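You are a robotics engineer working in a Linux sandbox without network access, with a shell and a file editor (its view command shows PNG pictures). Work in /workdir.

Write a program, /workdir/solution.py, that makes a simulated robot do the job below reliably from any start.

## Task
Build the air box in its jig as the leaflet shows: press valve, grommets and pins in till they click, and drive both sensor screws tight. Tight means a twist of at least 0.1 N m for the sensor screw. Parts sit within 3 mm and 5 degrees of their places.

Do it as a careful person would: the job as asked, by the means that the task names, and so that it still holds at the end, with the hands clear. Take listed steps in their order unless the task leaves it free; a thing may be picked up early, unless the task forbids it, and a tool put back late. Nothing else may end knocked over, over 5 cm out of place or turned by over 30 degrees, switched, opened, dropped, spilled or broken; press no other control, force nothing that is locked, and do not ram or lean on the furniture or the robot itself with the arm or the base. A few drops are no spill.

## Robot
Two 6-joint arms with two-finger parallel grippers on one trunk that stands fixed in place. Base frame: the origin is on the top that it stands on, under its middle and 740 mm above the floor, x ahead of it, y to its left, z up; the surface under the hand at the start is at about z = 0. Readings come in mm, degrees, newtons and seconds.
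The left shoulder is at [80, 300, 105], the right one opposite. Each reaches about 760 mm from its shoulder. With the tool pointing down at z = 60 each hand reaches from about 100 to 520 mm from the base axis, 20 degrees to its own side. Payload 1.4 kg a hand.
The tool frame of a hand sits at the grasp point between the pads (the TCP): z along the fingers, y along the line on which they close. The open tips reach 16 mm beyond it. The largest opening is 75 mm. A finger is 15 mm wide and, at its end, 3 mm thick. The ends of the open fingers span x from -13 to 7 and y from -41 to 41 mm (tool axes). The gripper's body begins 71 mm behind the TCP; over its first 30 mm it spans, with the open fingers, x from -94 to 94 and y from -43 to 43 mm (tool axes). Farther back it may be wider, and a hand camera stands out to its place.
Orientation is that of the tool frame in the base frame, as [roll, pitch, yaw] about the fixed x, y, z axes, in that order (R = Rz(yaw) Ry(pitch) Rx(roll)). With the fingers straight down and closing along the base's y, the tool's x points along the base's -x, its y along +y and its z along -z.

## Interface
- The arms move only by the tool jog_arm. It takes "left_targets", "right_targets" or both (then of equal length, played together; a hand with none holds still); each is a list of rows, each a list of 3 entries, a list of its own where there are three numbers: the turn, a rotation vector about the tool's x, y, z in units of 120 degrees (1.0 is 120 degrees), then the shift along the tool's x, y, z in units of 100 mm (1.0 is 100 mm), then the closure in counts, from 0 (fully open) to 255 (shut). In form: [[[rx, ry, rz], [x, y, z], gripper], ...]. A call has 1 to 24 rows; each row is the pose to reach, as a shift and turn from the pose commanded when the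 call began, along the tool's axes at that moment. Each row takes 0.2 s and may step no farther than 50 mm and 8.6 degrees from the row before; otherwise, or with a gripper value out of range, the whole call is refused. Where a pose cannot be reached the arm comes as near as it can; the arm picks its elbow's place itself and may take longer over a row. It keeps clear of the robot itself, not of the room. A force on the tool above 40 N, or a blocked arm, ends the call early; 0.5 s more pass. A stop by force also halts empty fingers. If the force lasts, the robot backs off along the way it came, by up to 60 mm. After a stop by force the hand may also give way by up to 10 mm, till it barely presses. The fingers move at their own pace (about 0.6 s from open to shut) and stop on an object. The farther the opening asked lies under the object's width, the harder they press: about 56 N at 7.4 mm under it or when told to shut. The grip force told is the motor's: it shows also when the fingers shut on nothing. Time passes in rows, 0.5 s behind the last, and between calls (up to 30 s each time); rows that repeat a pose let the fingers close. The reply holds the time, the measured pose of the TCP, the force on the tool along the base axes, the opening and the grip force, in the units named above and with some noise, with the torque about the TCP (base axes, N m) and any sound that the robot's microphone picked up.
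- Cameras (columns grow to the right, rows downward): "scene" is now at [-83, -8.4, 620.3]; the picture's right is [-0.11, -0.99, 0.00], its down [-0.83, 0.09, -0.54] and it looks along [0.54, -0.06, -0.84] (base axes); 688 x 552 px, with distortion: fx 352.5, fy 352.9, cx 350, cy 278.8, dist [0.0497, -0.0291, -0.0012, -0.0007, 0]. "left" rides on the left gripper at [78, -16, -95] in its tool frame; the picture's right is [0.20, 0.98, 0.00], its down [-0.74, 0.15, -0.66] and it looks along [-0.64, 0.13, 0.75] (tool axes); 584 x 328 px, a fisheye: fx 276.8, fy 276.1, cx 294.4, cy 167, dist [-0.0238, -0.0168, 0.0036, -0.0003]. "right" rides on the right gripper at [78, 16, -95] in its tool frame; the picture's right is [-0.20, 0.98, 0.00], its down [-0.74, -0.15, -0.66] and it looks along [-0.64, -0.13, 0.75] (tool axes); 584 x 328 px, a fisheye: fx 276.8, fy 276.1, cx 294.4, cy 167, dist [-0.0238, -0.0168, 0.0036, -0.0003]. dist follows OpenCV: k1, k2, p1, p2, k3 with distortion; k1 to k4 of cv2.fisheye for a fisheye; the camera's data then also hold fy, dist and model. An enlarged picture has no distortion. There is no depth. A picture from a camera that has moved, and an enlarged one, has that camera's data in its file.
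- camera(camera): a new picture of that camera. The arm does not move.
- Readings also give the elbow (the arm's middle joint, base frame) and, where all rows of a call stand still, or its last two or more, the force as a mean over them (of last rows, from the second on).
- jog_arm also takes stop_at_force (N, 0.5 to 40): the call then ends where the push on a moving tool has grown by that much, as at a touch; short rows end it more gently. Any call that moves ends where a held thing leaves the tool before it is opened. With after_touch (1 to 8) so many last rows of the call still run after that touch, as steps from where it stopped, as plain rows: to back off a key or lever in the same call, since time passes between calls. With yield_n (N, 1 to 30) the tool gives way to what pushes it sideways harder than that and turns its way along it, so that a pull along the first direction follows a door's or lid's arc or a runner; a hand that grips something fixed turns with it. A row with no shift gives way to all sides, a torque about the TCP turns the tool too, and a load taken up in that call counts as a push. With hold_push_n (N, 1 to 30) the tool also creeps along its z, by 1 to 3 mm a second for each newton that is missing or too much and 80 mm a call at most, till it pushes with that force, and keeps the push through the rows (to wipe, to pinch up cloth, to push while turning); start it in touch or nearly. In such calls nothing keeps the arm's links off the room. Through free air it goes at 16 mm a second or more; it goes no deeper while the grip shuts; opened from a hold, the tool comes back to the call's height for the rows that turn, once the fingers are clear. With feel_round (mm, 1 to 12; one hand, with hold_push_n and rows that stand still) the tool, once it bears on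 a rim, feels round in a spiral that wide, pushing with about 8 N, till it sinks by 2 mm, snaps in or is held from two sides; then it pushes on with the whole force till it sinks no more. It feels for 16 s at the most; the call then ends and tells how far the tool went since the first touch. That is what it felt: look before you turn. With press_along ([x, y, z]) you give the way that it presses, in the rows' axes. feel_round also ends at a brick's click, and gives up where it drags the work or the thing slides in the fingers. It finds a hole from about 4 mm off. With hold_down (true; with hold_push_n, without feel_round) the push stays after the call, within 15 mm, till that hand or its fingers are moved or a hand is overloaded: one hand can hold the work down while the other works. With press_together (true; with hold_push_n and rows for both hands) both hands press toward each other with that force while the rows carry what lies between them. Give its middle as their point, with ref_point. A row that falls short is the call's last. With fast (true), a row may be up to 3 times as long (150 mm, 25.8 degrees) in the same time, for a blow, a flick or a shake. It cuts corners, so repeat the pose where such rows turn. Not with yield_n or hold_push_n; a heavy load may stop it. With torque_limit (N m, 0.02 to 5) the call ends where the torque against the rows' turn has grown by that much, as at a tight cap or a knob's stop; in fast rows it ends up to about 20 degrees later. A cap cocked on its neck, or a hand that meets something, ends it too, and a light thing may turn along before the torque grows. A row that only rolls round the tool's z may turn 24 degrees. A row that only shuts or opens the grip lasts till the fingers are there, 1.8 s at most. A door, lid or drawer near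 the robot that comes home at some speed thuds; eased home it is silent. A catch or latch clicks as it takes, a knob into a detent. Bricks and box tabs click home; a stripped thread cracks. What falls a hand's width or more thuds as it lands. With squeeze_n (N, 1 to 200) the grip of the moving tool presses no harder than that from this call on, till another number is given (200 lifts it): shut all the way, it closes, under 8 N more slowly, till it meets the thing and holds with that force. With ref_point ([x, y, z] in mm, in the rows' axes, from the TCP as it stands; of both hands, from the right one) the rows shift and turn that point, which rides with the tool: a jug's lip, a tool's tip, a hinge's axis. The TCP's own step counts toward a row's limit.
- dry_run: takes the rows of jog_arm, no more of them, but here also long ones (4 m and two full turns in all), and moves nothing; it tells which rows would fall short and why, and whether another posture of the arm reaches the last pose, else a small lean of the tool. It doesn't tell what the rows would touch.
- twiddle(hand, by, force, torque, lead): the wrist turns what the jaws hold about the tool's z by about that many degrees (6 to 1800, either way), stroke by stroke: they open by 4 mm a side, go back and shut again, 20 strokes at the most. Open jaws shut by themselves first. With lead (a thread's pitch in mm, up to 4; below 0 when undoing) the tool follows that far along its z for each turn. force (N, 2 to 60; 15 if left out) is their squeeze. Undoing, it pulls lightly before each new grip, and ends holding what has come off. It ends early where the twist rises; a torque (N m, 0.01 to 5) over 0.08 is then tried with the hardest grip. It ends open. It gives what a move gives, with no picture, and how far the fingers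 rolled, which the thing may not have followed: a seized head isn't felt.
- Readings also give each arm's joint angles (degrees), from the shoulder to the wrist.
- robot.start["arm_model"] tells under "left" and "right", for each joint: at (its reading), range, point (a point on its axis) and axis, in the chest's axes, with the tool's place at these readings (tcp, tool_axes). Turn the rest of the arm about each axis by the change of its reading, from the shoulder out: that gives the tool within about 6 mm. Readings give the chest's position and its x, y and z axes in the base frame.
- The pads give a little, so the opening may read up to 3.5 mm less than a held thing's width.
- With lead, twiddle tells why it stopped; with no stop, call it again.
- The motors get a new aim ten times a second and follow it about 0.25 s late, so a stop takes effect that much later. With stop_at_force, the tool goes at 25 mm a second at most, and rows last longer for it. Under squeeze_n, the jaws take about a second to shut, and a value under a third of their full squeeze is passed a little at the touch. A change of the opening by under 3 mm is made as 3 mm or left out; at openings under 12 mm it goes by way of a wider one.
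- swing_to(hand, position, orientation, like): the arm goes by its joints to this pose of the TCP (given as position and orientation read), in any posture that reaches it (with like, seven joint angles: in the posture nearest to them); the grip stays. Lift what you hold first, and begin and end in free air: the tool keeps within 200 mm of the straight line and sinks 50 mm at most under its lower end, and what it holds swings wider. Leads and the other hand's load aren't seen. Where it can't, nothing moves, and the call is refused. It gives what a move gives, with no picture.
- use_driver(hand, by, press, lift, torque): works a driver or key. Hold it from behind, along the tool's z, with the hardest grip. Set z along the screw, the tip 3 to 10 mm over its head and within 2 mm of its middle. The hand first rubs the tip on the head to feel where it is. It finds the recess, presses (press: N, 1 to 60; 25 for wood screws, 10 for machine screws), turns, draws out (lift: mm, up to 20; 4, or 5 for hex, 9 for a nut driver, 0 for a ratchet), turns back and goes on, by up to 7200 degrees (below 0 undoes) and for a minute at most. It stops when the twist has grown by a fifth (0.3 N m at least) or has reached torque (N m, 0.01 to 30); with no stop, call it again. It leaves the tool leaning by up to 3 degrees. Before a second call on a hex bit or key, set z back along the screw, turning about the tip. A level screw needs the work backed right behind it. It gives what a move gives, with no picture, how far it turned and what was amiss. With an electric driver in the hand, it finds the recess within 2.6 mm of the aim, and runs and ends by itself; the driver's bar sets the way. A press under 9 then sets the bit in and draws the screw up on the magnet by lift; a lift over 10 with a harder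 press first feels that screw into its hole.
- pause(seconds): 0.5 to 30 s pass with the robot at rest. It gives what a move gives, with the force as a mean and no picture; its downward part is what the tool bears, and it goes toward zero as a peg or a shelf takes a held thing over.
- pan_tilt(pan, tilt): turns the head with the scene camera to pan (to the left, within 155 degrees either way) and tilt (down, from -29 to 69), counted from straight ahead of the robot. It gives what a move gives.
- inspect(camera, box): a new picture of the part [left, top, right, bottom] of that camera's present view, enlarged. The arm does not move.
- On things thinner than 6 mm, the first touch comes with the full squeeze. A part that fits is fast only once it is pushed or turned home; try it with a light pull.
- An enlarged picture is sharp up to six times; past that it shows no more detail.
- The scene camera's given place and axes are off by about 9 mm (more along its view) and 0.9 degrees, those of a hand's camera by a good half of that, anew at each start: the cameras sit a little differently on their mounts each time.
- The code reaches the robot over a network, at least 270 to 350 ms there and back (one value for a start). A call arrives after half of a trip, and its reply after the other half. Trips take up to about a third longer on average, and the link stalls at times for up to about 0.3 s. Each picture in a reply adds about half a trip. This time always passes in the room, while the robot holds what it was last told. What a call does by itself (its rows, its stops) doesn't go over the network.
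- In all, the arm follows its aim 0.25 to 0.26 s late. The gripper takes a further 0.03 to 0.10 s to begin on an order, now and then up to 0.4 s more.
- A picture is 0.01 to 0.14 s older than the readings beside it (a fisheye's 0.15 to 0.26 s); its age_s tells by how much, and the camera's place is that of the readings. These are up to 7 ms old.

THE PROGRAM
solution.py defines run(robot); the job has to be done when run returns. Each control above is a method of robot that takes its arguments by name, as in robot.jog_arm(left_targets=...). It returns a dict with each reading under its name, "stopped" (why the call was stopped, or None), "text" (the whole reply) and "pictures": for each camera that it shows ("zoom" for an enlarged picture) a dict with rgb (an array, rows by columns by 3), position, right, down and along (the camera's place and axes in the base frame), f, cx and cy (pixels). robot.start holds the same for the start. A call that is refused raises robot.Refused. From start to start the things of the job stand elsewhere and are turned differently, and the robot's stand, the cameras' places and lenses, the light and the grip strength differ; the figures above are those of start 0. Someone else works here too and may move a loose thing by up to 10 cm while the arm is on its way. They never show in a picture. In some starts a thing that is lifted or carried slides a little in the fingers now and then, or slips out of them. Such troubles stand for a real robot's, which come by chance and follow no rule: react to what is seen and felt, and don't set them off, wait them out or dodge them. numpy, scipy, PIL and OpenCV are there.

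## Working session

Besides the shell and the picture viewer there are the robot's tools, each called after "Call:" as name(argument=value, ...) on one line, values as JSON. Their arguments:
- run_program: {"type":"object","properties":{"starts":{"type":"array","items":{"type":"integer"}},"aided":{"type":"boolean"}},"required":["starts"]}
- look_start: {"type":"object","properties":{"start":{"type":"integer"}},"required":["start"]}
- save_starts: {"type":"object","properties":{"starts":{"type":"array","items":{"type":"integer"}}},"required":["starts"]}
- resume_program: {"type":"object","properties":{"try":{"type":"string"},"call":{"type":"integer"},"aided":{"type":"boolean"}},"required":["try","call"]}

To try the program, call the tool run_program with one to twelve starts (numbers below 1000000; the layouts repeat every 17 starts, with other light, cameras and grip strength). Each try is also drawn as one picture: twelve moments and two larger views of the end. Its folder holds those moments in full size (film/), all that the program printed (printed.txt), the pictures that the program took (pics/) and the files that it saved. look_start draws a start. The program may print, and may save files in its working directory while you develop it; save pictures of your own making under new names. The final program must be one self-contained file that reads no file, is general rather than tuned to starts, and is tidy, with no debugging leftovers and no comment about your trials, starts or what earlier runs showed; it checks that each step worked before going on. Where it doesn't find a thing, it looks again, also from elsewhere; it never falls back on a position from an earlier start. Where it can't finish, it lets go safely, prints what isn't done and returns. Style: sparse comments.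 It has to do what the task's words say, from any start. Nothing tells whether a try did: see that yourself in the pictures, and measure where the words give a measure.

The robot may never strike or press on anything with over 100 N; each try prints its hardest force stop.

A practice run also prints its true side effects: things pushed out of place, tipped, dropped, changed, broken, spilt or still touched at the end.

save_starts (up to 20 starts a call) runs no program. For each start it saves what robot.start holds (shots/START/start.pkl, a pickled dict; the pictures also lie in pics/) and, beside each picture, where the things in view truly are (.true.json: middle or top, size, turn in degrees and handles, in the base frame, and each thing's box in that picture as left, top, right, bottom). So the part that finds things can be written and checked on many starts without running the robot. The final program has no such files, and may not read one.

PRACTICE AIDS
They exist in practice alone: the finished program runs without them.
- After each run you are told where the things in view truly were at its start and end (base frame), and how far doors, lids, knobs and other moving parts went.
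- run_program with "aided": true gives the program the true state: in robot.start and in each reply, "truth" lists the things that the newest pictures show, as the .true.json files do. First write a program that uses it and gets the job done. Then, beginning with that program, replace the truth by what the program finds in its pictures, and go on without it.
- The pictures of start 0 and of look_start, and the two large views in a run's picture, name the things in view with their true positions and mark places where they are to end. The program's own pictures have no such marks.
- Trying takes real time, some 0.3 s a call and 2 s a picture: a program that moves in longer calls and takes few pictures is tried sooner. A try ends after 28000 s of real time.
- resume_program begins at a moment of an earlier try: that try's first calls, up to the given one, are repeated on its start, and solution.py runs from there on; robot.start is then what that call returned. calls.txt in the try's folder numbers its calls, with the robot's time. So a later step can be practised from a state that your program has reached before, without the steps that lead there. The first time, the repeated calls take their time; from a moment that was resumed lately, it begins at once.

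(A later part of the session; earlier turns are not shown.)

```bash
cd /workdir; ls; wc -l src/*.py dev/*.py
```

```text
dev
lg.sh
mont.py
mos
pics
runs
shots
solution.py
src
start0
tr.py
   103 src/a_geom.py
   145 src/b_shape.py
   181 src/c_models.py
   237 src/d_vision.py
   341 src/e_arm.py
   354 src/f_plan.py
   290 src/g_find.py
   459 src/h_hands.py
   250 src/i_job.py
   118 dev/aid.py
    43 dev/ba.py
    25 dev/ba2.py
    70 dev/ba3.py
    92 dev/base.py
    10 dev/data.py
     7 dev/ed.py
    13 dev/eng.py
    21 dev/f1.py
    24 dev/f2.py
    13 dev/f3.py
    25 dev/fake.py
    26 dev/fing.py
    16 dev/fing2.py
    20 dev/kin0.py
    12 dev/kin1.py
    31 dev/kin2.py
    23 dev/lay.py
     8 dev/mm.py
    34 dev/p1.py
    11 dev/p2.py
    16 dev/p3.py
    15 dev/pl.py
    75 dev/pm.py
    11 dev/rec.py
    22 dev/rect.py
    16 dev/reinit.py
     7 dev/show.py
     9 dev/show2.py
    30 dev/sol_seq.py
    43 dev/sol_x1.py
    33 dev/sol_x2.py
    20 dev/sol_x3.py
    21 dev/sol_x4.py
    39 dev/sol_x5.py
    15 dev/stk.py
    16 dev/t1.py
     3 dev/t2.py
    15 dev/t3.py
    17 dev/t4.py
    13 dev/t5.py
  3438 total
```

```bash
cd /workdir; cat src/i_job.py
```

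```text
# ---------------------------------------------------------------- the job

class Job:
    def __init__(self, robot):
        self.bench = Bench(robot)
        self.hands = [Hand(robot, name, self.bench) for name in ('left', 'right')]
        self.hand, self.offered, self.seated = None, {}, {}

    def steps(self):
        return ([('find the parts', self.take_stock)]
                + [(f'fit the {seat.kind}', partial(self.fit, seat)) for seat in SEATS]
                + [('tighten a screw', partial(self.tighten, seat)) for seat in SEATS if seat.kind == 'screw'])

    def persist(self, step, tries=8):
        """Does a step, starting afresh with a look at the bench whenever it goes wrong; tells whether it got done."""
        for attempt in range(tries):
            try:
                if attempt:
                    self.recover()
                    self.bench.survey()
                step()
                return True
            except Setback as setback:
                print('Setback:', setback)
                if isinstance(setback, Lost):
                    self.forget(setback.part)
        return False

    def forget(self, part):
        self.seated = {seat: p for seat, p in self.seated.items() if p is not part}
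        self.bench.things = [t for t in self.bench.things if t is not part]
        self.bench.fitted = list(self.seated.values())

    def recover(self):
        """Puts down what is held and takes both arms away."""
        for hand in self.hands:
            if hand.held:
                self.put_away(hand)
            hand.park()

    def finish(self):
        """Leaves the hands empty and clear, whatever else went wrong."""
        for hand in self.hands:
            for _ in range(3):
                with suppress(Setback):
                    if hand.held:
                        self.put_away(hand)
            for _ in range(3):
                with suppress(Setback):
                    hand.park()

    def put_away(self, hand):
        part = hand.held
        hand.rise(15)
        hand.look()
        ground, grips = self.bench.ground(part), Grips([(inv(hand.grip), hand.grip_width, 0.)], GRIPS[part.kind].angles)
        places = [(cost, T) for cost, T, _, _ in self.spots(part)]
        places += [(10, shifted(resting(part.kind, rz(yaw) @ part.T[:3, :3]), T[:3, 3] * (1, 1, 0)))
                   for _, T in places[::8] for yaw in (0, 45, -45, 90, -90)]
        if not places:
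            raise Setback('no bare place on the bench')
        hand.set_down(min(places, key=lambda p: p[0] + norm(between(part.T, p[1])) / 200
                          + grip_costs(hand, part.kind, p[1], ground, grips=grips, slack=3).min())[1])

    def use(self, hand):
        """Clears the bench for this hand; tells whether it was ready for work."""
        self.hand = hand
        for other in self.hands:
            if other is not hand:
                other.park()
        if hand.calibrated:
            return True
        hand.calibrate()
        return False

    def best_hand(self, option):
        """The hand with the cheapest (cost, plan), made ready, and its plan."""
        while True:
            (cost, plan), hand = min(((option(h), h) for h in self.hands), key=lambda o: o[0][0] + (o[1] is not self.hand))
            if not np.isfinite(cost):
                raise Setback('neither hand can get there')
            if self.use(hand):
                return hand, plan

    def watch(self, part):
        hand, q = self.best_hand(lambda h: h.vantage(part))
        hand.travel(q, 30)
        return hand

    def take_stock(self):
        self.recover()
        self.bench.survey()
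        jig = self.bench.one('jig')
        for screw in self.bench.loose('screw'):
            self.watch(screw).see_part(screw)
        self.sweep(lambda points: np.all(np.abs(apply(inv(jig.T), points)[:, :2]) < (190, 130), 1))

    def sweep(self, where):
        """Looks with the hands for missing parts, at the chosen ones of the points that are not plainly bare."""
        points = SPOTS[::3, ::3][~self.bench.mat[::3, ::3]]
        points = points[(points[:, 0] > 30) & (norm(np.abs(points[:, :2]) - (60, 300), axis=1) < 560)]
        points[:, 2] = self.bench.ground().height(points) + 6
        points = points[where(points) & (points[:, 2] < 30)]
        for hand in sorted(self.hands, key=lambda h: -h.side * self.bench.one('jig').T[1, 3]):
            if len(points) > 6 and any(map(self.bench.missing, SMALL)):
                self.use(hand)
                points = hand.sweep(points)

    def home(self, seat):
        return self.bench.one(seat.host).T @ pose(seat.at)

    def goals(self, seat):
        """Ways into a seat: straight, and for parts with a long shank also a little tilted."""
        home, tip = self.home(seat), pose((0, 0, SHAPES[seat.kind].corners[:, 2].min()))
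        tilts = [rot(rz(a) @ (6, 0, 0)) for a in range(0, 360, 45) if seat.kind in ('pin', 'screw')]
        return [(0, home, seat.push, seat.lift)] + [(9, home @ tip @ pose(R=R) @ inv(tip), seat.push, seat.lift) for R in tilts]

    def finished_box(self):
        """What is yet to stand in the jig."""
        things = {'jig': self.bench.one('jig')}
        for seat in SEATS:
            things[seat.kind] = Thing(SHAPES[seat.kind], things[seat.host].T @ pose(seat.at), seat.kind)
        return [things[kind] for kind in (*LARGE, 'sensor')]

    def stops(self, part):
        ground = self.bench.ground(part, extra=self.finished_box())
        return stops_for(part.kind, free_spots(ground, self.bench.mat, part.shape.radius, self.hands, self.bench.one('jig').T[:2, 3]))

    def plan(self, part, goals):
        return cheapest_way(self.hands, part.kind, part.T, goals, self.stops(part), self.bench.ground(part), self.hand)

    def fetch(self, parts, goals):
        """Takes up the part that is easiest to bring to one of the goals; gives the hand and that goal's pose."""
        for _ in range(10):
            ways = [(way, part) for part in parts if (way := self.plan(part, goals()))]
            if not ways:
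                raise Setback(f'no way to move the {parts[0].kind}')
            (_, ((hand, k, T), *later)), part = min(ways, key=lambda w: w[0][0])
            parts = [part]
            if self.use(hand):
                blame = np.exp(-.1 * (np.arange(len(hand.handicap[part.kind])) - k) ** 2)
                hand.handicap[part.kind] += 3 * blame
                taken = hand.pick(part, k)
                hand.handicap[part.kind] -= 3 * blame
                if taken and not later:
                    return hand, T
                if taken:
                    hand.set_down(T)
                    hand.see_part(part)
        raise Setback(f'the {parts[0].kind} does not come to lie as needed')

    def in_the_way(self):
        """The small parts that lie on the jig, or so near that the box would bar the way to them."""
        jig, box = self.bench.one('jig'), self.finished_box()
        for part in self.bench.loose(*SMALL):
            beside = np.abs(apply(inv(jig.T), part.middle)[:2]) - (148, 88)
            if np.all(beside < 8):
                yield part
            elif np.all(beside < 120):
                now, then = (min(grip_costs(hand, part.kind, part.T, ground, slack=2.5).min() for hand in self.hands)
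                             for ground in (self.bench.ground(part), self.bench.ground(part, extra=box)))
                if then > now + 3:
                    yield part

    def make_room(self):
        for part in list(self.in_the_way()):
            hand, T = self.fetch([part], partial(self.spots, part))
            hand.set_down(T)
            hand.see_part(part)

    def spots(self, part):
        return [(4 * (not np.allclose(release, rest)), release, 0, 30) for release, rest in self.stops(part)]

    def candidates(self, kind):
        """The loose parts of a kind, searched for if none is known."""
        if not self.bench.loose(kind):
            self.recover()
            self.bench.survey()
        if not self.bench.loose(kind) and kind in SMALL:
            self.sweep(lambda points: points[:, 0] < 660)
        if not self.bench.loose(kind):
            self.bench.mat[:] = False
            raise Setback(f'no {kind} is to be seen')
        return self.bench.loose(kind)

    def fit(self, seat):
        if seat in self.seated:
            return
        if seat.host != 'jig' and not self.bench.all(seat.host):
            raise Setback(f'the {seat.host} is missing')
        if seat.kind == 'housing':
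            self.make_room()
        part, clicked = self.offered.pop(seat, None), False
        if part not in self.bench.things:
            hand, goal = self.fetch(self.candidates(seat.kind), partial(self.goals, seat))
            part = hand.held
            clicked = hand.insert(self.bench.one(seat.host), seat, goal)
        self.offered[seat] = part
        self.secure(part, seat, clicked)
        self.seated[seat] = part
        self.bench.fitted.append(part)

    def secure(self, part, seat, clicked):
        """Makes sure that a part is home, pressing on its top if it is not."""
        for force in (28, 36, 44, 0):
            hand, home = self.watch(part), self.home(seat)
            if seat.kind == 'filter' and home[:3, 0] @ part.T[:3, 0] < 0:
                home = home @ pose(R=rz(180))
            off = hand.gauge(part, home)
            high = off[2] + norm(off[3:5]) * DEG * part.shape.radius / 2 * (seat.kind not in HEADS)
            askew = norm(off[:2]) > 3 or abs(off[5]) > 4
            if not askew and (high < 1.5 if clicked or seat.push < 20 else high < .8 and force > 28):
                part.T = pose(part.T[:3, 3] - off[2] * UP, rz(off[5]) @ home[:3, :3])
                part.cov = spread((.7, .7, .3, .15, .15, .4))
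                return
            if askew or not force:
                break
            force = force if seat.push else force / 3
            hand, _ = self.best_hand(lambda h: h.touch_for(part, force))
            clicked = hand.push_down(part, force)
        del self.offered[seat]
        raise Setback(f'the {seat.kind} is not home')

    def tighten(self, seat):
        """Turns a screw down with the fingers, checking now and then that it sinks."""
        self.fit(seat)
        screw, cover, hole = self.seated[seat], self.bench.one('cover'), seat.at[:2]
        height, push, tight = seat.at[2] - FLANGE, 5, False
        for _ in range(14):
            before, height = height, self.watch(screw).gauge(screw, cover.T @ pose((*hole, FLANGE)))[2]
            if tight and height < 1:
                return
            if height > 6 and before - height < .3:
                push = min(push + 2, 12)
            foot, ground = apply(cover.T, (*hole, FLANGE)), self.bench.ground(screw)
            hand, tools = self.best_hand(lambda h: widest_stroke(h, foot, ground))
            turn = 500 if height > 6 else 900 if height > 3.5 else 360 * height + 500
            tight = hand.turn_screw(cover, hole, tools, max(height, 0), math.ceil(turn / (4 * len(tools) - 10)), push)
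        raise Setback('the screw does not get tight')


def run(robot):
    job = Job(robot)
    steps = job.steps()
    while steps and job.persist(steps[0][1]):
        del steps[0]
    job.finish()
    print('Not done:', ', '.join(name for name, _ in steps)) if steps else print('The air box is built.')
```

```bash
cd /workdir; cat src/h_hands.py
```

```text
# ---------------------------------------------------------------- seeing and moving with a hand

SURE = spread((.3, .3, .2, .1, .1, .1))
FIRM = .13
# Where to try next, beside the seat as seen, when a part lands on the rim.
TAPS = [(0, 0), (0, 0), (.9, 0), (-.9, 0), (0, .9), (0, -.9), (1.3, 1.3), (-1.3, -1.3), (1.3, -1.3), (-1.3, 1.3)]


class Lost(Setback):
    """A part is not where it was thought to be."""

    def __init__(self, part):
        super().__init__(f'the {part.kind} is not where it was')
        self.part = part


class Hand(Arm):
    """An arm that knows the bench."""

    def __init__(self, robot, name, bench):
        super().__init__(robot, name)
        self.bench, self.is_parked, self.grey = bench, False, np.zeros(3)
        self.handicap = {kind: np.zeros(len(grips.poses)) for kind, grips in GRIPS.items()}
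        self.grip = self.taken = self.grip_width = None
        self.chance = np.random.default_rng(1)

    def call(self, control, **arguments):
        try:
            super().call(control, **arguments)
        except Stopped as stop:
            if self.held and 'left the tool' in str(stop):
                self.lose()
            raise

    def lose(self):
        part, self.held = self.held, None
        raise Lost(part)

    def around(self):
        """All that may hide something from the camera."""
        if self.held:
            self.held.T = self.T @ self.grip
        return self.bench.things + [Thing(fingers_shape(self.width), self.T)]

    def load(self):
        if self.held:
            shape = self.held.shape
            return apply(self.grip, shape.points[::1 + len(shape.points) // 150])

    def high(self, azimuth):
        """A posture above all things, as near to this azimuth as the pole allows."""
        return np.array([self.side * max(self.side * azimuth, -40), -5, 85, 65, 0, 0.])

    def travel(self, goal, opening=None, then=()):
        """Goes to these readings along a way that is clear, provided that the postures then are allowed as well."""
        if np.isnan([goal, *then]).any():
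            raise Setback('out of reach')
        if self.is_parked:
            self.is_parked = False
            self.play([self.high(self.q[0]), self.high(goal[0])])
        widest = max(self.width, opening or 0)
        chain = route(self, self.q, goal, self.bench.ground(self.held), widest, self.load())
        if chain is None:
            raise Setback('no clear way')
        pace = 26 if self.held and self.held.kind in LARGE else 38

        def eased(length):
            t = np.linspace(0, 1, math.ceil(length / pace + 2.5) + 1)[1:]
            ramp = min(.5, 2.5 / len(t))
            return length * np.interp(t, *zip(*[(u, np.clip(u, 0, ramp) ** 2 / (2 * ramp) + np.clip(u - ramp, 0, None)
                                                 - np.clip(u - 1 + ramp, 0, None) ** 2 / (2 * ramp))
                                                for u in np.linspace(0, 1, 50)])) / (1 - ramp)

        path = resample(chain, eased)[0]
        self.check(np.array([*path[::-1 - len(path) // 12][::-1], *then]), widest)
        self.steer(path, rest=3, opening=opening)

    def rise(self, height):
        self.steer(climb(self, self.q, np.linspace(0, height, 5)[1:])[1:])

    def park(self):
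        """Swings the arm out of the head's view."""
        if not self.is_parked:
            try:
                self.travel(self.high(self.q[0]))
            except Setback:
                self.rise(80)
            self.play([self.high(self.q[0]), self.high(145 * self.side), np.array([145 * self.side, 25, 60, 85, 0, 0])])
            self.is_parked = True

    def find_eye(self, views):
        """Where the camera sits on the hand, from how the open fingers show in it."""
        fingers = Thing(fingers_shape(self.width), inv(self.eye))
        fingers.cov = spread((8, 8, 12, .7, .7, .7))
        for view in views:
            view.T = pose()
        if len(views) == 1:
            starts = []
            for depth in range(-20, 21, 4):
                fingers.T = shifted(inv(self.given_eye), inv(self.given_eye)[:3, 3] * depth / 125)
                points, tangents = views[0].visible(fingers, (), 200)
                shifts = np.c_[grid(16, 1.), np.zeros(len(grid(16, 1.)))]
                scores = views[0].scores(apply(fingers.T, points), tangents @ fingers.T[:3, :3].T, shifts, 3)
                starts.append((scores.max(), shifted(fingers.T, shifts[scores.argmax()])))
            fit_best(views[0], fingers, (), [T for _, T in sorted(starts, key=lambda s: -s[0])[:4]])
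        fingers.T = pose(fingers.T[:3, 3], inv(self.given_eye)[:3, :3])
        refine([(view, fingers) for view in views], [fingers], (), (3, 2, 1.5, 1, 1))
        self.eye = inv(fingers.T)
        return views[-1].support(fingers)[0]

    def landmarks(self, view, others):
        return [t for t in self.bench.all(*PLATES, *LARGE)
                if t is not self.held and len(view.visible(t, others)[0]) > 30]

    def lock_on(self, view, others):
        """Finds the camera's pose where it is known only roughly."""
        results = []
        doubt = math.sqrt(np.linalg.eigvalsh(view.cov[3:, 3:]).max())
        start = view.T
        for view.T in scattered(start, .6 * view.cov, 8):
            marks = self.landmarks(view, others)
            if marks:
                aim_view(view, marks, others, 2.5 * doubt + 2, np.arange(-2, 2.1, 1) * min(doubt, 2.5))
                refine([(view, t) for t in marks], [view], others, (8, 5, 5, 3, 3, 1.5))
                scores = np.array([view.support(t, others, 2.5) for t in marks])
                results.append((np.average(scores[:, 0], weights=scores[:, 1] + 1), view.T))
                if results[-1][0] > .65:
                    break
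        view.T = max(results, key=lambda r: r[0])[1] if results else start

    def locate(self, view, others, unsure=()):
        """Fits the camera and the large things in view to one another; gives those that were seen."""
        view.T, view.cov, _ = self.camera()
        prior = view.T
        if np.trace(view.cov[:3, :3]) > 3 ** 2 or np.trace(view.cov[3:, 3:]) > .7 ** 2:
            self.lock_on(view, others)
        marks = [t for t in self.landmarks(view, others) if t not in unsure]
        while marks:
            free = [view] + marks
            before = [x.T for x in free]
            cov = refine([(view, t) for t in marks], free, others, means=[prior] + before[1:])
            seen = [t for t in marks if view.support(t, others)[0] > .45]
            if len(seen) == len(marks):
                self.learn(view.T, cov[:6, :6])
                for k, t in enumerate(marks, 1):
                    t.cov = cov[6 * k:6 * k + 6, 6 * k:6 * k + 6] * .9 + .1 * t.cov + .3 * SURE
                break
            for x, T in zip(free, before):
                x.T = T
            marks = seen
        view.T = self.camera()[0]
        return marks

    def outlooks(self, points, farthest):
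        """Postures high over the bench, and which of the points the camera would have before it in each."""
        q = self.chance.uniform((-60, -10, 60, 35, -40, -90), (100, 50, 140, 82, 40, 90), (1500, 6)) * (self.side, 1, 1, 1, 1, 1)
        q = q[self.bench.ground().clearance(self, q, OPEN, care=3) > 45]
        cameras = self.frames(q)[-1] @ self.eye
        p = (points - cameras[:, None, :3, 3]) @ cameras[:, :3, :3]
        return q, (norm(p[..., :2], axis=2) < .5 * p[..., 2]) & (p[..., 2] < farthest)

    def calibrate(self):
        """Looks at the large things from several postures, until the hand's true place is known."""
        views, good = [], 0
        q, shown = self.outlooks(np.vstack([apply(t.T, t.shape.points[::len(t.shape.points) // 40])
                                            for t in self.bench.all(*PLATES, *LARGE)]), 400)
        q = q[np.argsort(-shown.sum(1))[:120]]
        for _ in range(9):
            gains = [np.linalg.slogdet(J @ self.P @ J.T + SURE)[1] for J in (self.model(x)[1] for x in q)]
            k = np.argmax(gains - norm(q - self.q, axis=1) / 80)
            self.travel(q[k], OPEN)
            q = np.delete(q, k, 0)
            view = self.picture(self.T[:3, 3])
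            if self.find_eye(views + [view]) > .5:
                views.append(view)
                good += bool(self.locate(view, self.around()))
            if good >= 4:
                self.calibrated = True
                return
        raise Setback(f'the {self.name} hand does not find itself in its pictures')

    def look(self, *unsure):
        """A picture of what lies before the fingers, with the hand's place and its load's fitted to it."""
        view = self.picture(self.T[:3, 3])
        self.grey = grey_point(view, self.grey)
        if self.held:
            self.see_grip(view)
        self.locate(view, self.around(), unsure)
        return view

    def sweep(self, points):
        """Looks for the missing small parts at these points; gives the points that the hand cannot see."""
        q, shown = self.outlooks(points, 330)
        worth = np.ones(len(points))
        while (shown @ worth).max(initial=0) > 6 and any(map(self.bench.missing, SMALL)):
            k = np.argmax(shown @ worth / (1 + norm(q - self.q, axis=1) / 300))
            self.travel(q[k], OPEN)
            view, others = self.look(), self.around()
            self.bench.find_table(from_above(view, coloured(view, 'mat', self.grey)))
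            self.bench.find_small([view], self.picture, self.grey, others[-1:])
            worth[shown[k]] *= .4 * hidden(view.T[:3, 3], points[shown[k]], others)
            shown[k] = False
        return points[worth > 0]

    def see_grip(self, view):
        """Finds how the load sits between the fingers, starting from how it was taken."""
        part, others = self.held, self.around()
        if self.width < self.grip_width - 4.5:
            self.lose()
        between_pads, part.T = self.T @ pose(PAD, rx(-90)), self.T @ self.taken
        before, lever = part.T, carried(part.T[:3, 3] - apply(self.T, PAD))
        part.cov = lever @ spread((1.5, .7, 1.5, 1.5, 3, 1.5), self.T) @ lever.T
        starts = [before] + best_of(search(view, part, others, 3, (-3, 0, 3), 2, between_pads), 2)
        support = fit_best(view, part, others, starts, .005)
        if support < .75:
            starts, part.T = [part.T], before
            turns = np.arange(-60, 61, 3 if part.kind in LARGE else 6)
            starts += best_of(search(view, part, others, 12, turns, 5, between_pads), 5)
            support = fit_best(view, part, others, starts, .01)
        if support > .45:
            self.grip = inv(self.T) @ part.T
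            if norm(between(before, part.T) / (1, 1, 1, 2, 2, 2)) > 4:
                self.taken = self.grip
        return support

    def see_part(self, part):
        """Finds a loose part again near where it was; tells whether it lies much as was thought."""
        view = self.look(part)
        others, large, before = self.around(), part.kind in LARGE, part.T
        part.cov = spread((3, 3, 1, .3, .3, 2) if large else (3, 3, .6, 1.5, 1.5, 8))
        upright = part.kind in HEADS and abs(part.T[2, 2]) > .95
        turns = [0] if upright else (-4, -2, 0, 2, 4) if large else range(-30, 31, 6)
        support = fit_best(view, part, others, best_of(search(view, part, others, 10, turns, 3), 3))
        if support < .8 and not large:
            rival, match = self.bench.match(view, part.kind, view.project(apply(before, part.shape.middle)),
                                            self.bench.ground(*self.bench.loose(*SMALL)), [t for t in others if t is not part])
            if rival > support + .05:
                support, part.T = rival, match.T
        if support < .55:
            part.T = before
            self.bench.mistakes.append(part.middle)
            raise Lost(part)
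        if large:
            self.locate(view, others)
        return angle(part.T[:3, 2], before[:3, 2]) < 15 and norm(between(before, part.T)[:3]) < 15

    def vantage(self, part):
        """The cost and the readings of the best posture for seeing a part from aslant."""
        T = pose(part.middle * (1, 1, 0) + (apply(part.T, part.shape.corners)[:, 2].max() + 30) * UP)
        costs = grip_costs(self, part.kind, T, self.bench.ground(), lift=0, grips=TOUCHES)
        tools = (T @ TOUCHES.turns[None] @ TOUCHES.poses[:, None])[np.isfinite(costs)]
        if not len(tools):
            return np.inf, None
        q, eyes = self.reach(tools), (tools @ self.eye)[:, :3, 3]
        costs = (costs[np.isfinite(costs)] / 2 + np.abs([angle(eye - part.middle, UP) - 45 for eye in eyes]) / 8
                 + norm(q - self.q, axis=1) / 150)
        points = apply(part.T, part.shape.points[::1 + len(part.shape.points) // 60])
        points = points[points[:, 2] > part.middle[2]]
        others = [t for t in self.bench.things if t is not part]
        for k, index in enumerate(np.argsort(costs)):
            costs[index] += 8 * (hidden(eyes[index], points, others).mean() if k < 40 else 1)
        return costs.min(), q[costs.argmin()]

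    def gauge(self, part, home):
        """Measures how far a part is off its place, as a nudge; it is lost if it is not in its seat at all."""
        view, before = self.look(part), part.T
        others, round_ = self.around(), part.kind in HEADS
        part.cov = spread((.4, .4, 4, 1.5, 1.5, .1) if round_ else (1.5, 1.5, 3, 1.5, 1.5, 1.5))
        starts = [raised(home, height) for height in (0, 2, 4, 7, 11, 16)]
        if not round_:
            part.T = home
            starts += best_of(search(view, part, others, 6, (-3, 0, 3), 2), 2)
        if fit_best(view, part, others, starts, .003) < .6:
            part.T = before
            raise Lost(part)
        return between(home, part.T)

    def tool_for(self, part, T, G, width, push=0., lift=30., stay=.001):
        """The best tool pose for holding a part by the grip G with the part at T; stay is the cost of a degree's turn."""
        grips = Grips([(G, width, 0.)], GRIPS[part.kind].angles)
        costs = grip_costs(self, part.kind, T, self.bench.ground(part), push, lift, grips, 3.5)[0]
        costs += [stay * norm(between(self.T, T @ turn @ G)[3:]) for turn in grips.turns]
        if not np.isfinite(costs.min()):
            raise Setback(f'no room for the hand at the {part.kind}')
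        return T @ grips.turns[costs.argmin()] @ G

    def opening_at(self, part, tool, width):
        """The widest useful opening that there is room for."""
        openings = np.linspace(opening_for(part.kind, width), width + NARROW, 4)
        gaps = self.bench.ground(part).clearance(self, np.tile(self.reach(tool), (4, 1)), openings)
        return openings[np.r_[gaps[:-1] > -3, True].argmax()]

    def pick(self, part, k):
        """Takes a part up by its k-th grip, unless it turns out to lie otherwise than planned."""
        G, width = GRIPS[part.kind].poses[k], GRIPS[part.kind].widths[k]
        tool = self.tool_for(part, part.T, G, width)
        above = max(30, apply(part.T, part.shape.corners)[:, 2].max() + 12 - apply(tool, TIP)[:, 2].min())
        self.travel(climb(self, self.joints(tool), [above])[1], self.opening_at(part, tool, width), [self.joints(tool)])
        if not self.see_part(part):
            return False
        tool = self.tool_for(part, part.T, G, width, stay=.1)
        self.line(raised(tool, above - 16), opening=self.opening_at(part, tool, width))
        self.settle(raised(tool, above - 16), weights=np.diag([1, 1, .3, .3, .3, .3]), within=1, tries=2)
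        self.line(tool, 7)
        self.settle(tool, weights=np.diag([1, 1, 1, .3, .3, .3]), within=1, tries=2)
        off = between(inv(G), inv(self.T) @ tool @ inv(G)) * (1, 0, 1, 0, 1, 0)
        self.shut()
        if not width - 4 < self.width < width + 3:
            self.let_go()
            raise Lost(part)
        self.held, self.grip_width = part, width
        self.grip = self.taken = nudged(inv(G), off)
        self.rise(28)
        self.look()
        return True

    def shut(self):
        """Shuts the fingers; their knock on a thin wall may stop the call."""
        try:
            self.fingers(0)
        except Stopped:
            self.fingers(0)

    def let_go(self, rise=30):
        part, self.held = self.held, None
        if part:
            part.T = self.T @ self.grip
        self.fingers(max(self.width + 7, 12))
        self.rise(rise)

    def set_down(self, T):
        part = self.held
        tool = self.tool_for(part, T, inv(self.grip), self.grip_width)
        self.travel(self.joints(raised(tool, 22)), then=[self.joints(tool)])
        self.look()
        tool = self.tool_for(part, T, inv(self.grip), self.grip_width, stay=.1)
        self.line(raised(tool, 5), 8)
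        self.settle(raised(tool, 5), weights=np.diag([.3, .3, 1, .4, .4, .1]), within=1, tries=2)
        self.line(raised(tool, -1), 3)
        self.let_go()
        part.T = T

    def insert(self, host, seat, goal):
        """Puts the held part into its seat, presses it as hard as the grip allows, and lets go."""
        part = self.held
        tool = self.tool_for(part, goal, inv(self.grip), self.grip_width, seat.push, seat.lift)
        place = inv(host.T) @ goal
        self.travel(self.joints(raised(tool, seat.lift)), then=[self.joints(tool)])
        for aside in TAPS:
            tool = self.hover(host, shifted(place, (*aside, 0)), seat.depth)
            if self.enter(tool, seat.depth):
                clicked = self.press(tool, part.T[:3, 3], seat.push)
                self.let_go(min(seat.lift + 10, 30))
                return clicked
            self.line(raised(tool, seat.depth + 4), free=False)
        raise Setback(f'the {part.kind} does not go in')

    def hover(self, host, place, depth):
        """Brings the held part just over the mouth of its seat; gives the tool's pose with the part home."""
        part = self.held
        weights = np.diag([1, 1, .25, 1, 1, 1.3] if part.kind in LARGE else [1, 1, .25, .2, .2, .02 if part.kind in HEADS else .4])
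        for attempt in range(4):
            self.look()
            tool = self.tool_for(part, host.T @ place, inv(self.grip), self.grip_width, lift=depth + 3, stay=.3)
            q = self.joints(raised(tool, depth - 2))
            q[1] += 5.5 / jacobian(self.frames(q), tool[:3, 3])[2, 1]
            above, tip = self.model(q)[0], apply(self.grip, (0, 0, part.shape.corners[:, 2].min()))
            if attempt and norm(weights @ between(self.T @ pose(tip), above @ pose(tip))) < .8:
                break
            if norm(between(self.T, above)[:3]) > 3:
                self.line(above, 8)
            self.settle(above, tip, weights)
        return tool

    def enter(self, tool, depth):
        """Lowers the held part from over the mouth of its seat, at first with one joint alone; tells whether it went in."""
        sink = (tool[2, 3] + depth - 5 - self.T[2, 3]) / jacobian(self.frames(self.q), tool[:3, 3])[2, 1]
        with suppress(Stopped):
            self.steer([self.q + (0, sink * k / 3, 0, 0, 0, 0) for k in (1, 2, 3)], free=False)
            if self.held.kind in LARGE or self.T[2, 3] - tool[2, 3] < depth - 2.5:
                self.line(raised(tool, -1.5), 4, free=False)
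        self.around()
        return self.T[2, 3] - tool[2, 3] < min(5, depth - 2.5)

    def press(self, tool, point, most):
        """Pushes a point of the tool straight down, harder and harder, until something clicks; tells whether it did."""
        q, self.sounds = self.joints(tool), ''
        with suppress(Stopped):
            for force in np.linspace(0, most, math.ceil(most / 7) + 1)[1:]:
                self.steer([q], rest=3, free=False, push=wind_up(self.frames(q), -force * UP, point))
                if re.search('snap|click', self.sounds):
                    break
        self.steer([self.q], rest=0, free=False)
        return bool(re.search('snap|click', self.sounds))

    def touch_for(self, part, force):
        """The cost and the pose of the shut fingers for pressing on a part's top."""
        T = pose(apply(part.T, TOPS[part.kind]))
        costs = grip_costs(self, part.kind, T, self.bench.ground(), force, 15, TOUCHES, 2.5)
        k, s = np.unravel_index(costs.argmin(), costs.shape)
        return costs[k, s], T @ TOUCHES.turns[s] @ TOUCHES.poses[k]

    def push_down(self, part, force):
        tool = self.touch_for(part, force)[1]
        self.travel(self.joints(raised(tool, 14)), 0, [self.joints(tool)])
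        self.look()
        self.line(raised(tool, 4), 6)
        self.settle(raised(tool, 4), TIP[:2].mean(0), np.diag([1, 1, .3, .1, .1, .1]), .8, 3)
        self.line(raised(tool, -1), 3, free=False)
        clicked = self.press(raised(tool, -1), apply(part.T, TOPS[part.kind]), force)
        self.rise(25)
        return clicked

    def turn_screw(self, cover, hole, tools, height, strokes, push):
        """Turns a screw whose head is this high over the flange, stroke by stroke; tells whether it got tight."""
        tools = inv(cover.T) @ tools
        middle = len(tools) // 2
        self.travel(climb(self, self.joints(cover.T @ tools[middle]), [height + 16])[1], ROUND_SCREW)
        self.look()
        tools, foot = cover.T @ tools, apply(cover.T, (*hole, FLANGE))
        self.line(raised(tools[middle], height + 7))
        self.settle(raised(tools[middle], height + 7), apply(inv(tools[middle]), foot), np.diag([1, 1, .3, .3, .3, .1]), .6, 4)
        tools = tools[np.linspace(0, len(tools) - 1, math.ceil(len(tools) / 1.75)).round().astype(int)]
        level = np.array([self.joints(T) for T in tools])
        up = np.array([self.joints(raised(T, 1)) for T in tools]) - level
        newton = np.array([wind_up(self.frames(q), -UP, foot) for q in level])
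        sinks, idle, firm = (angle(tools[0, :3, 1], tools[-1, :3, 1]) - 6) / 360, None, 0
        try:
            for _ in range(strokes):
                riding = height < 4
                path, bear = level + up * (0 if riding else height - 3.5), newton * 2.5 * riding
                if idle is None:
                    self.steer([path[len(path) // 2]], free=False)
                    self.steer(path[len(path) // 2:], rest=0, free=False)
                    self.stroke(path, bear, bear, ROUND_SCREW)
                    idle = self.twist
                self.stroke(path, bear, bear if riding else newton * push, 0)
                if not 7 < self.width < 11.5:
                    break
                firm = firm + 1 if riding and self.twist - idle > FIRM else 0
                if firm == 3:
                    return True
                height = max(0, height - sinks)
            return False
        finally:
            self.steer([self.q], rest=0, free=False)
            self.fingers(ROUND_SCREW)
            self.rise(20)

    def stroke(self, path, bear, push, opening):
        """From the end of a path: opens, goes back along it, closes to an opening and follows it again."""
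        ways = np.sign(np.gradient(path, axis=0))
        back = [q + self.lag(-way) + b for q, way, b in zip(path, ways, bear)][::-1]
        ahead = [q + self.lag(way) + p for q, way, p in zip(path, ways, push)]
        eased = [path[-1] + self.lag(0) + bear[-1]] * 2
        self.play(eased + back[1:] + back[-1:] * 2 + ahead[1:] + ahead[-1:] * 2,
                  [self.opening] + [ROUND_SCREW] * (len(path) + 1) + [opening] * (len(path) + 2))
```

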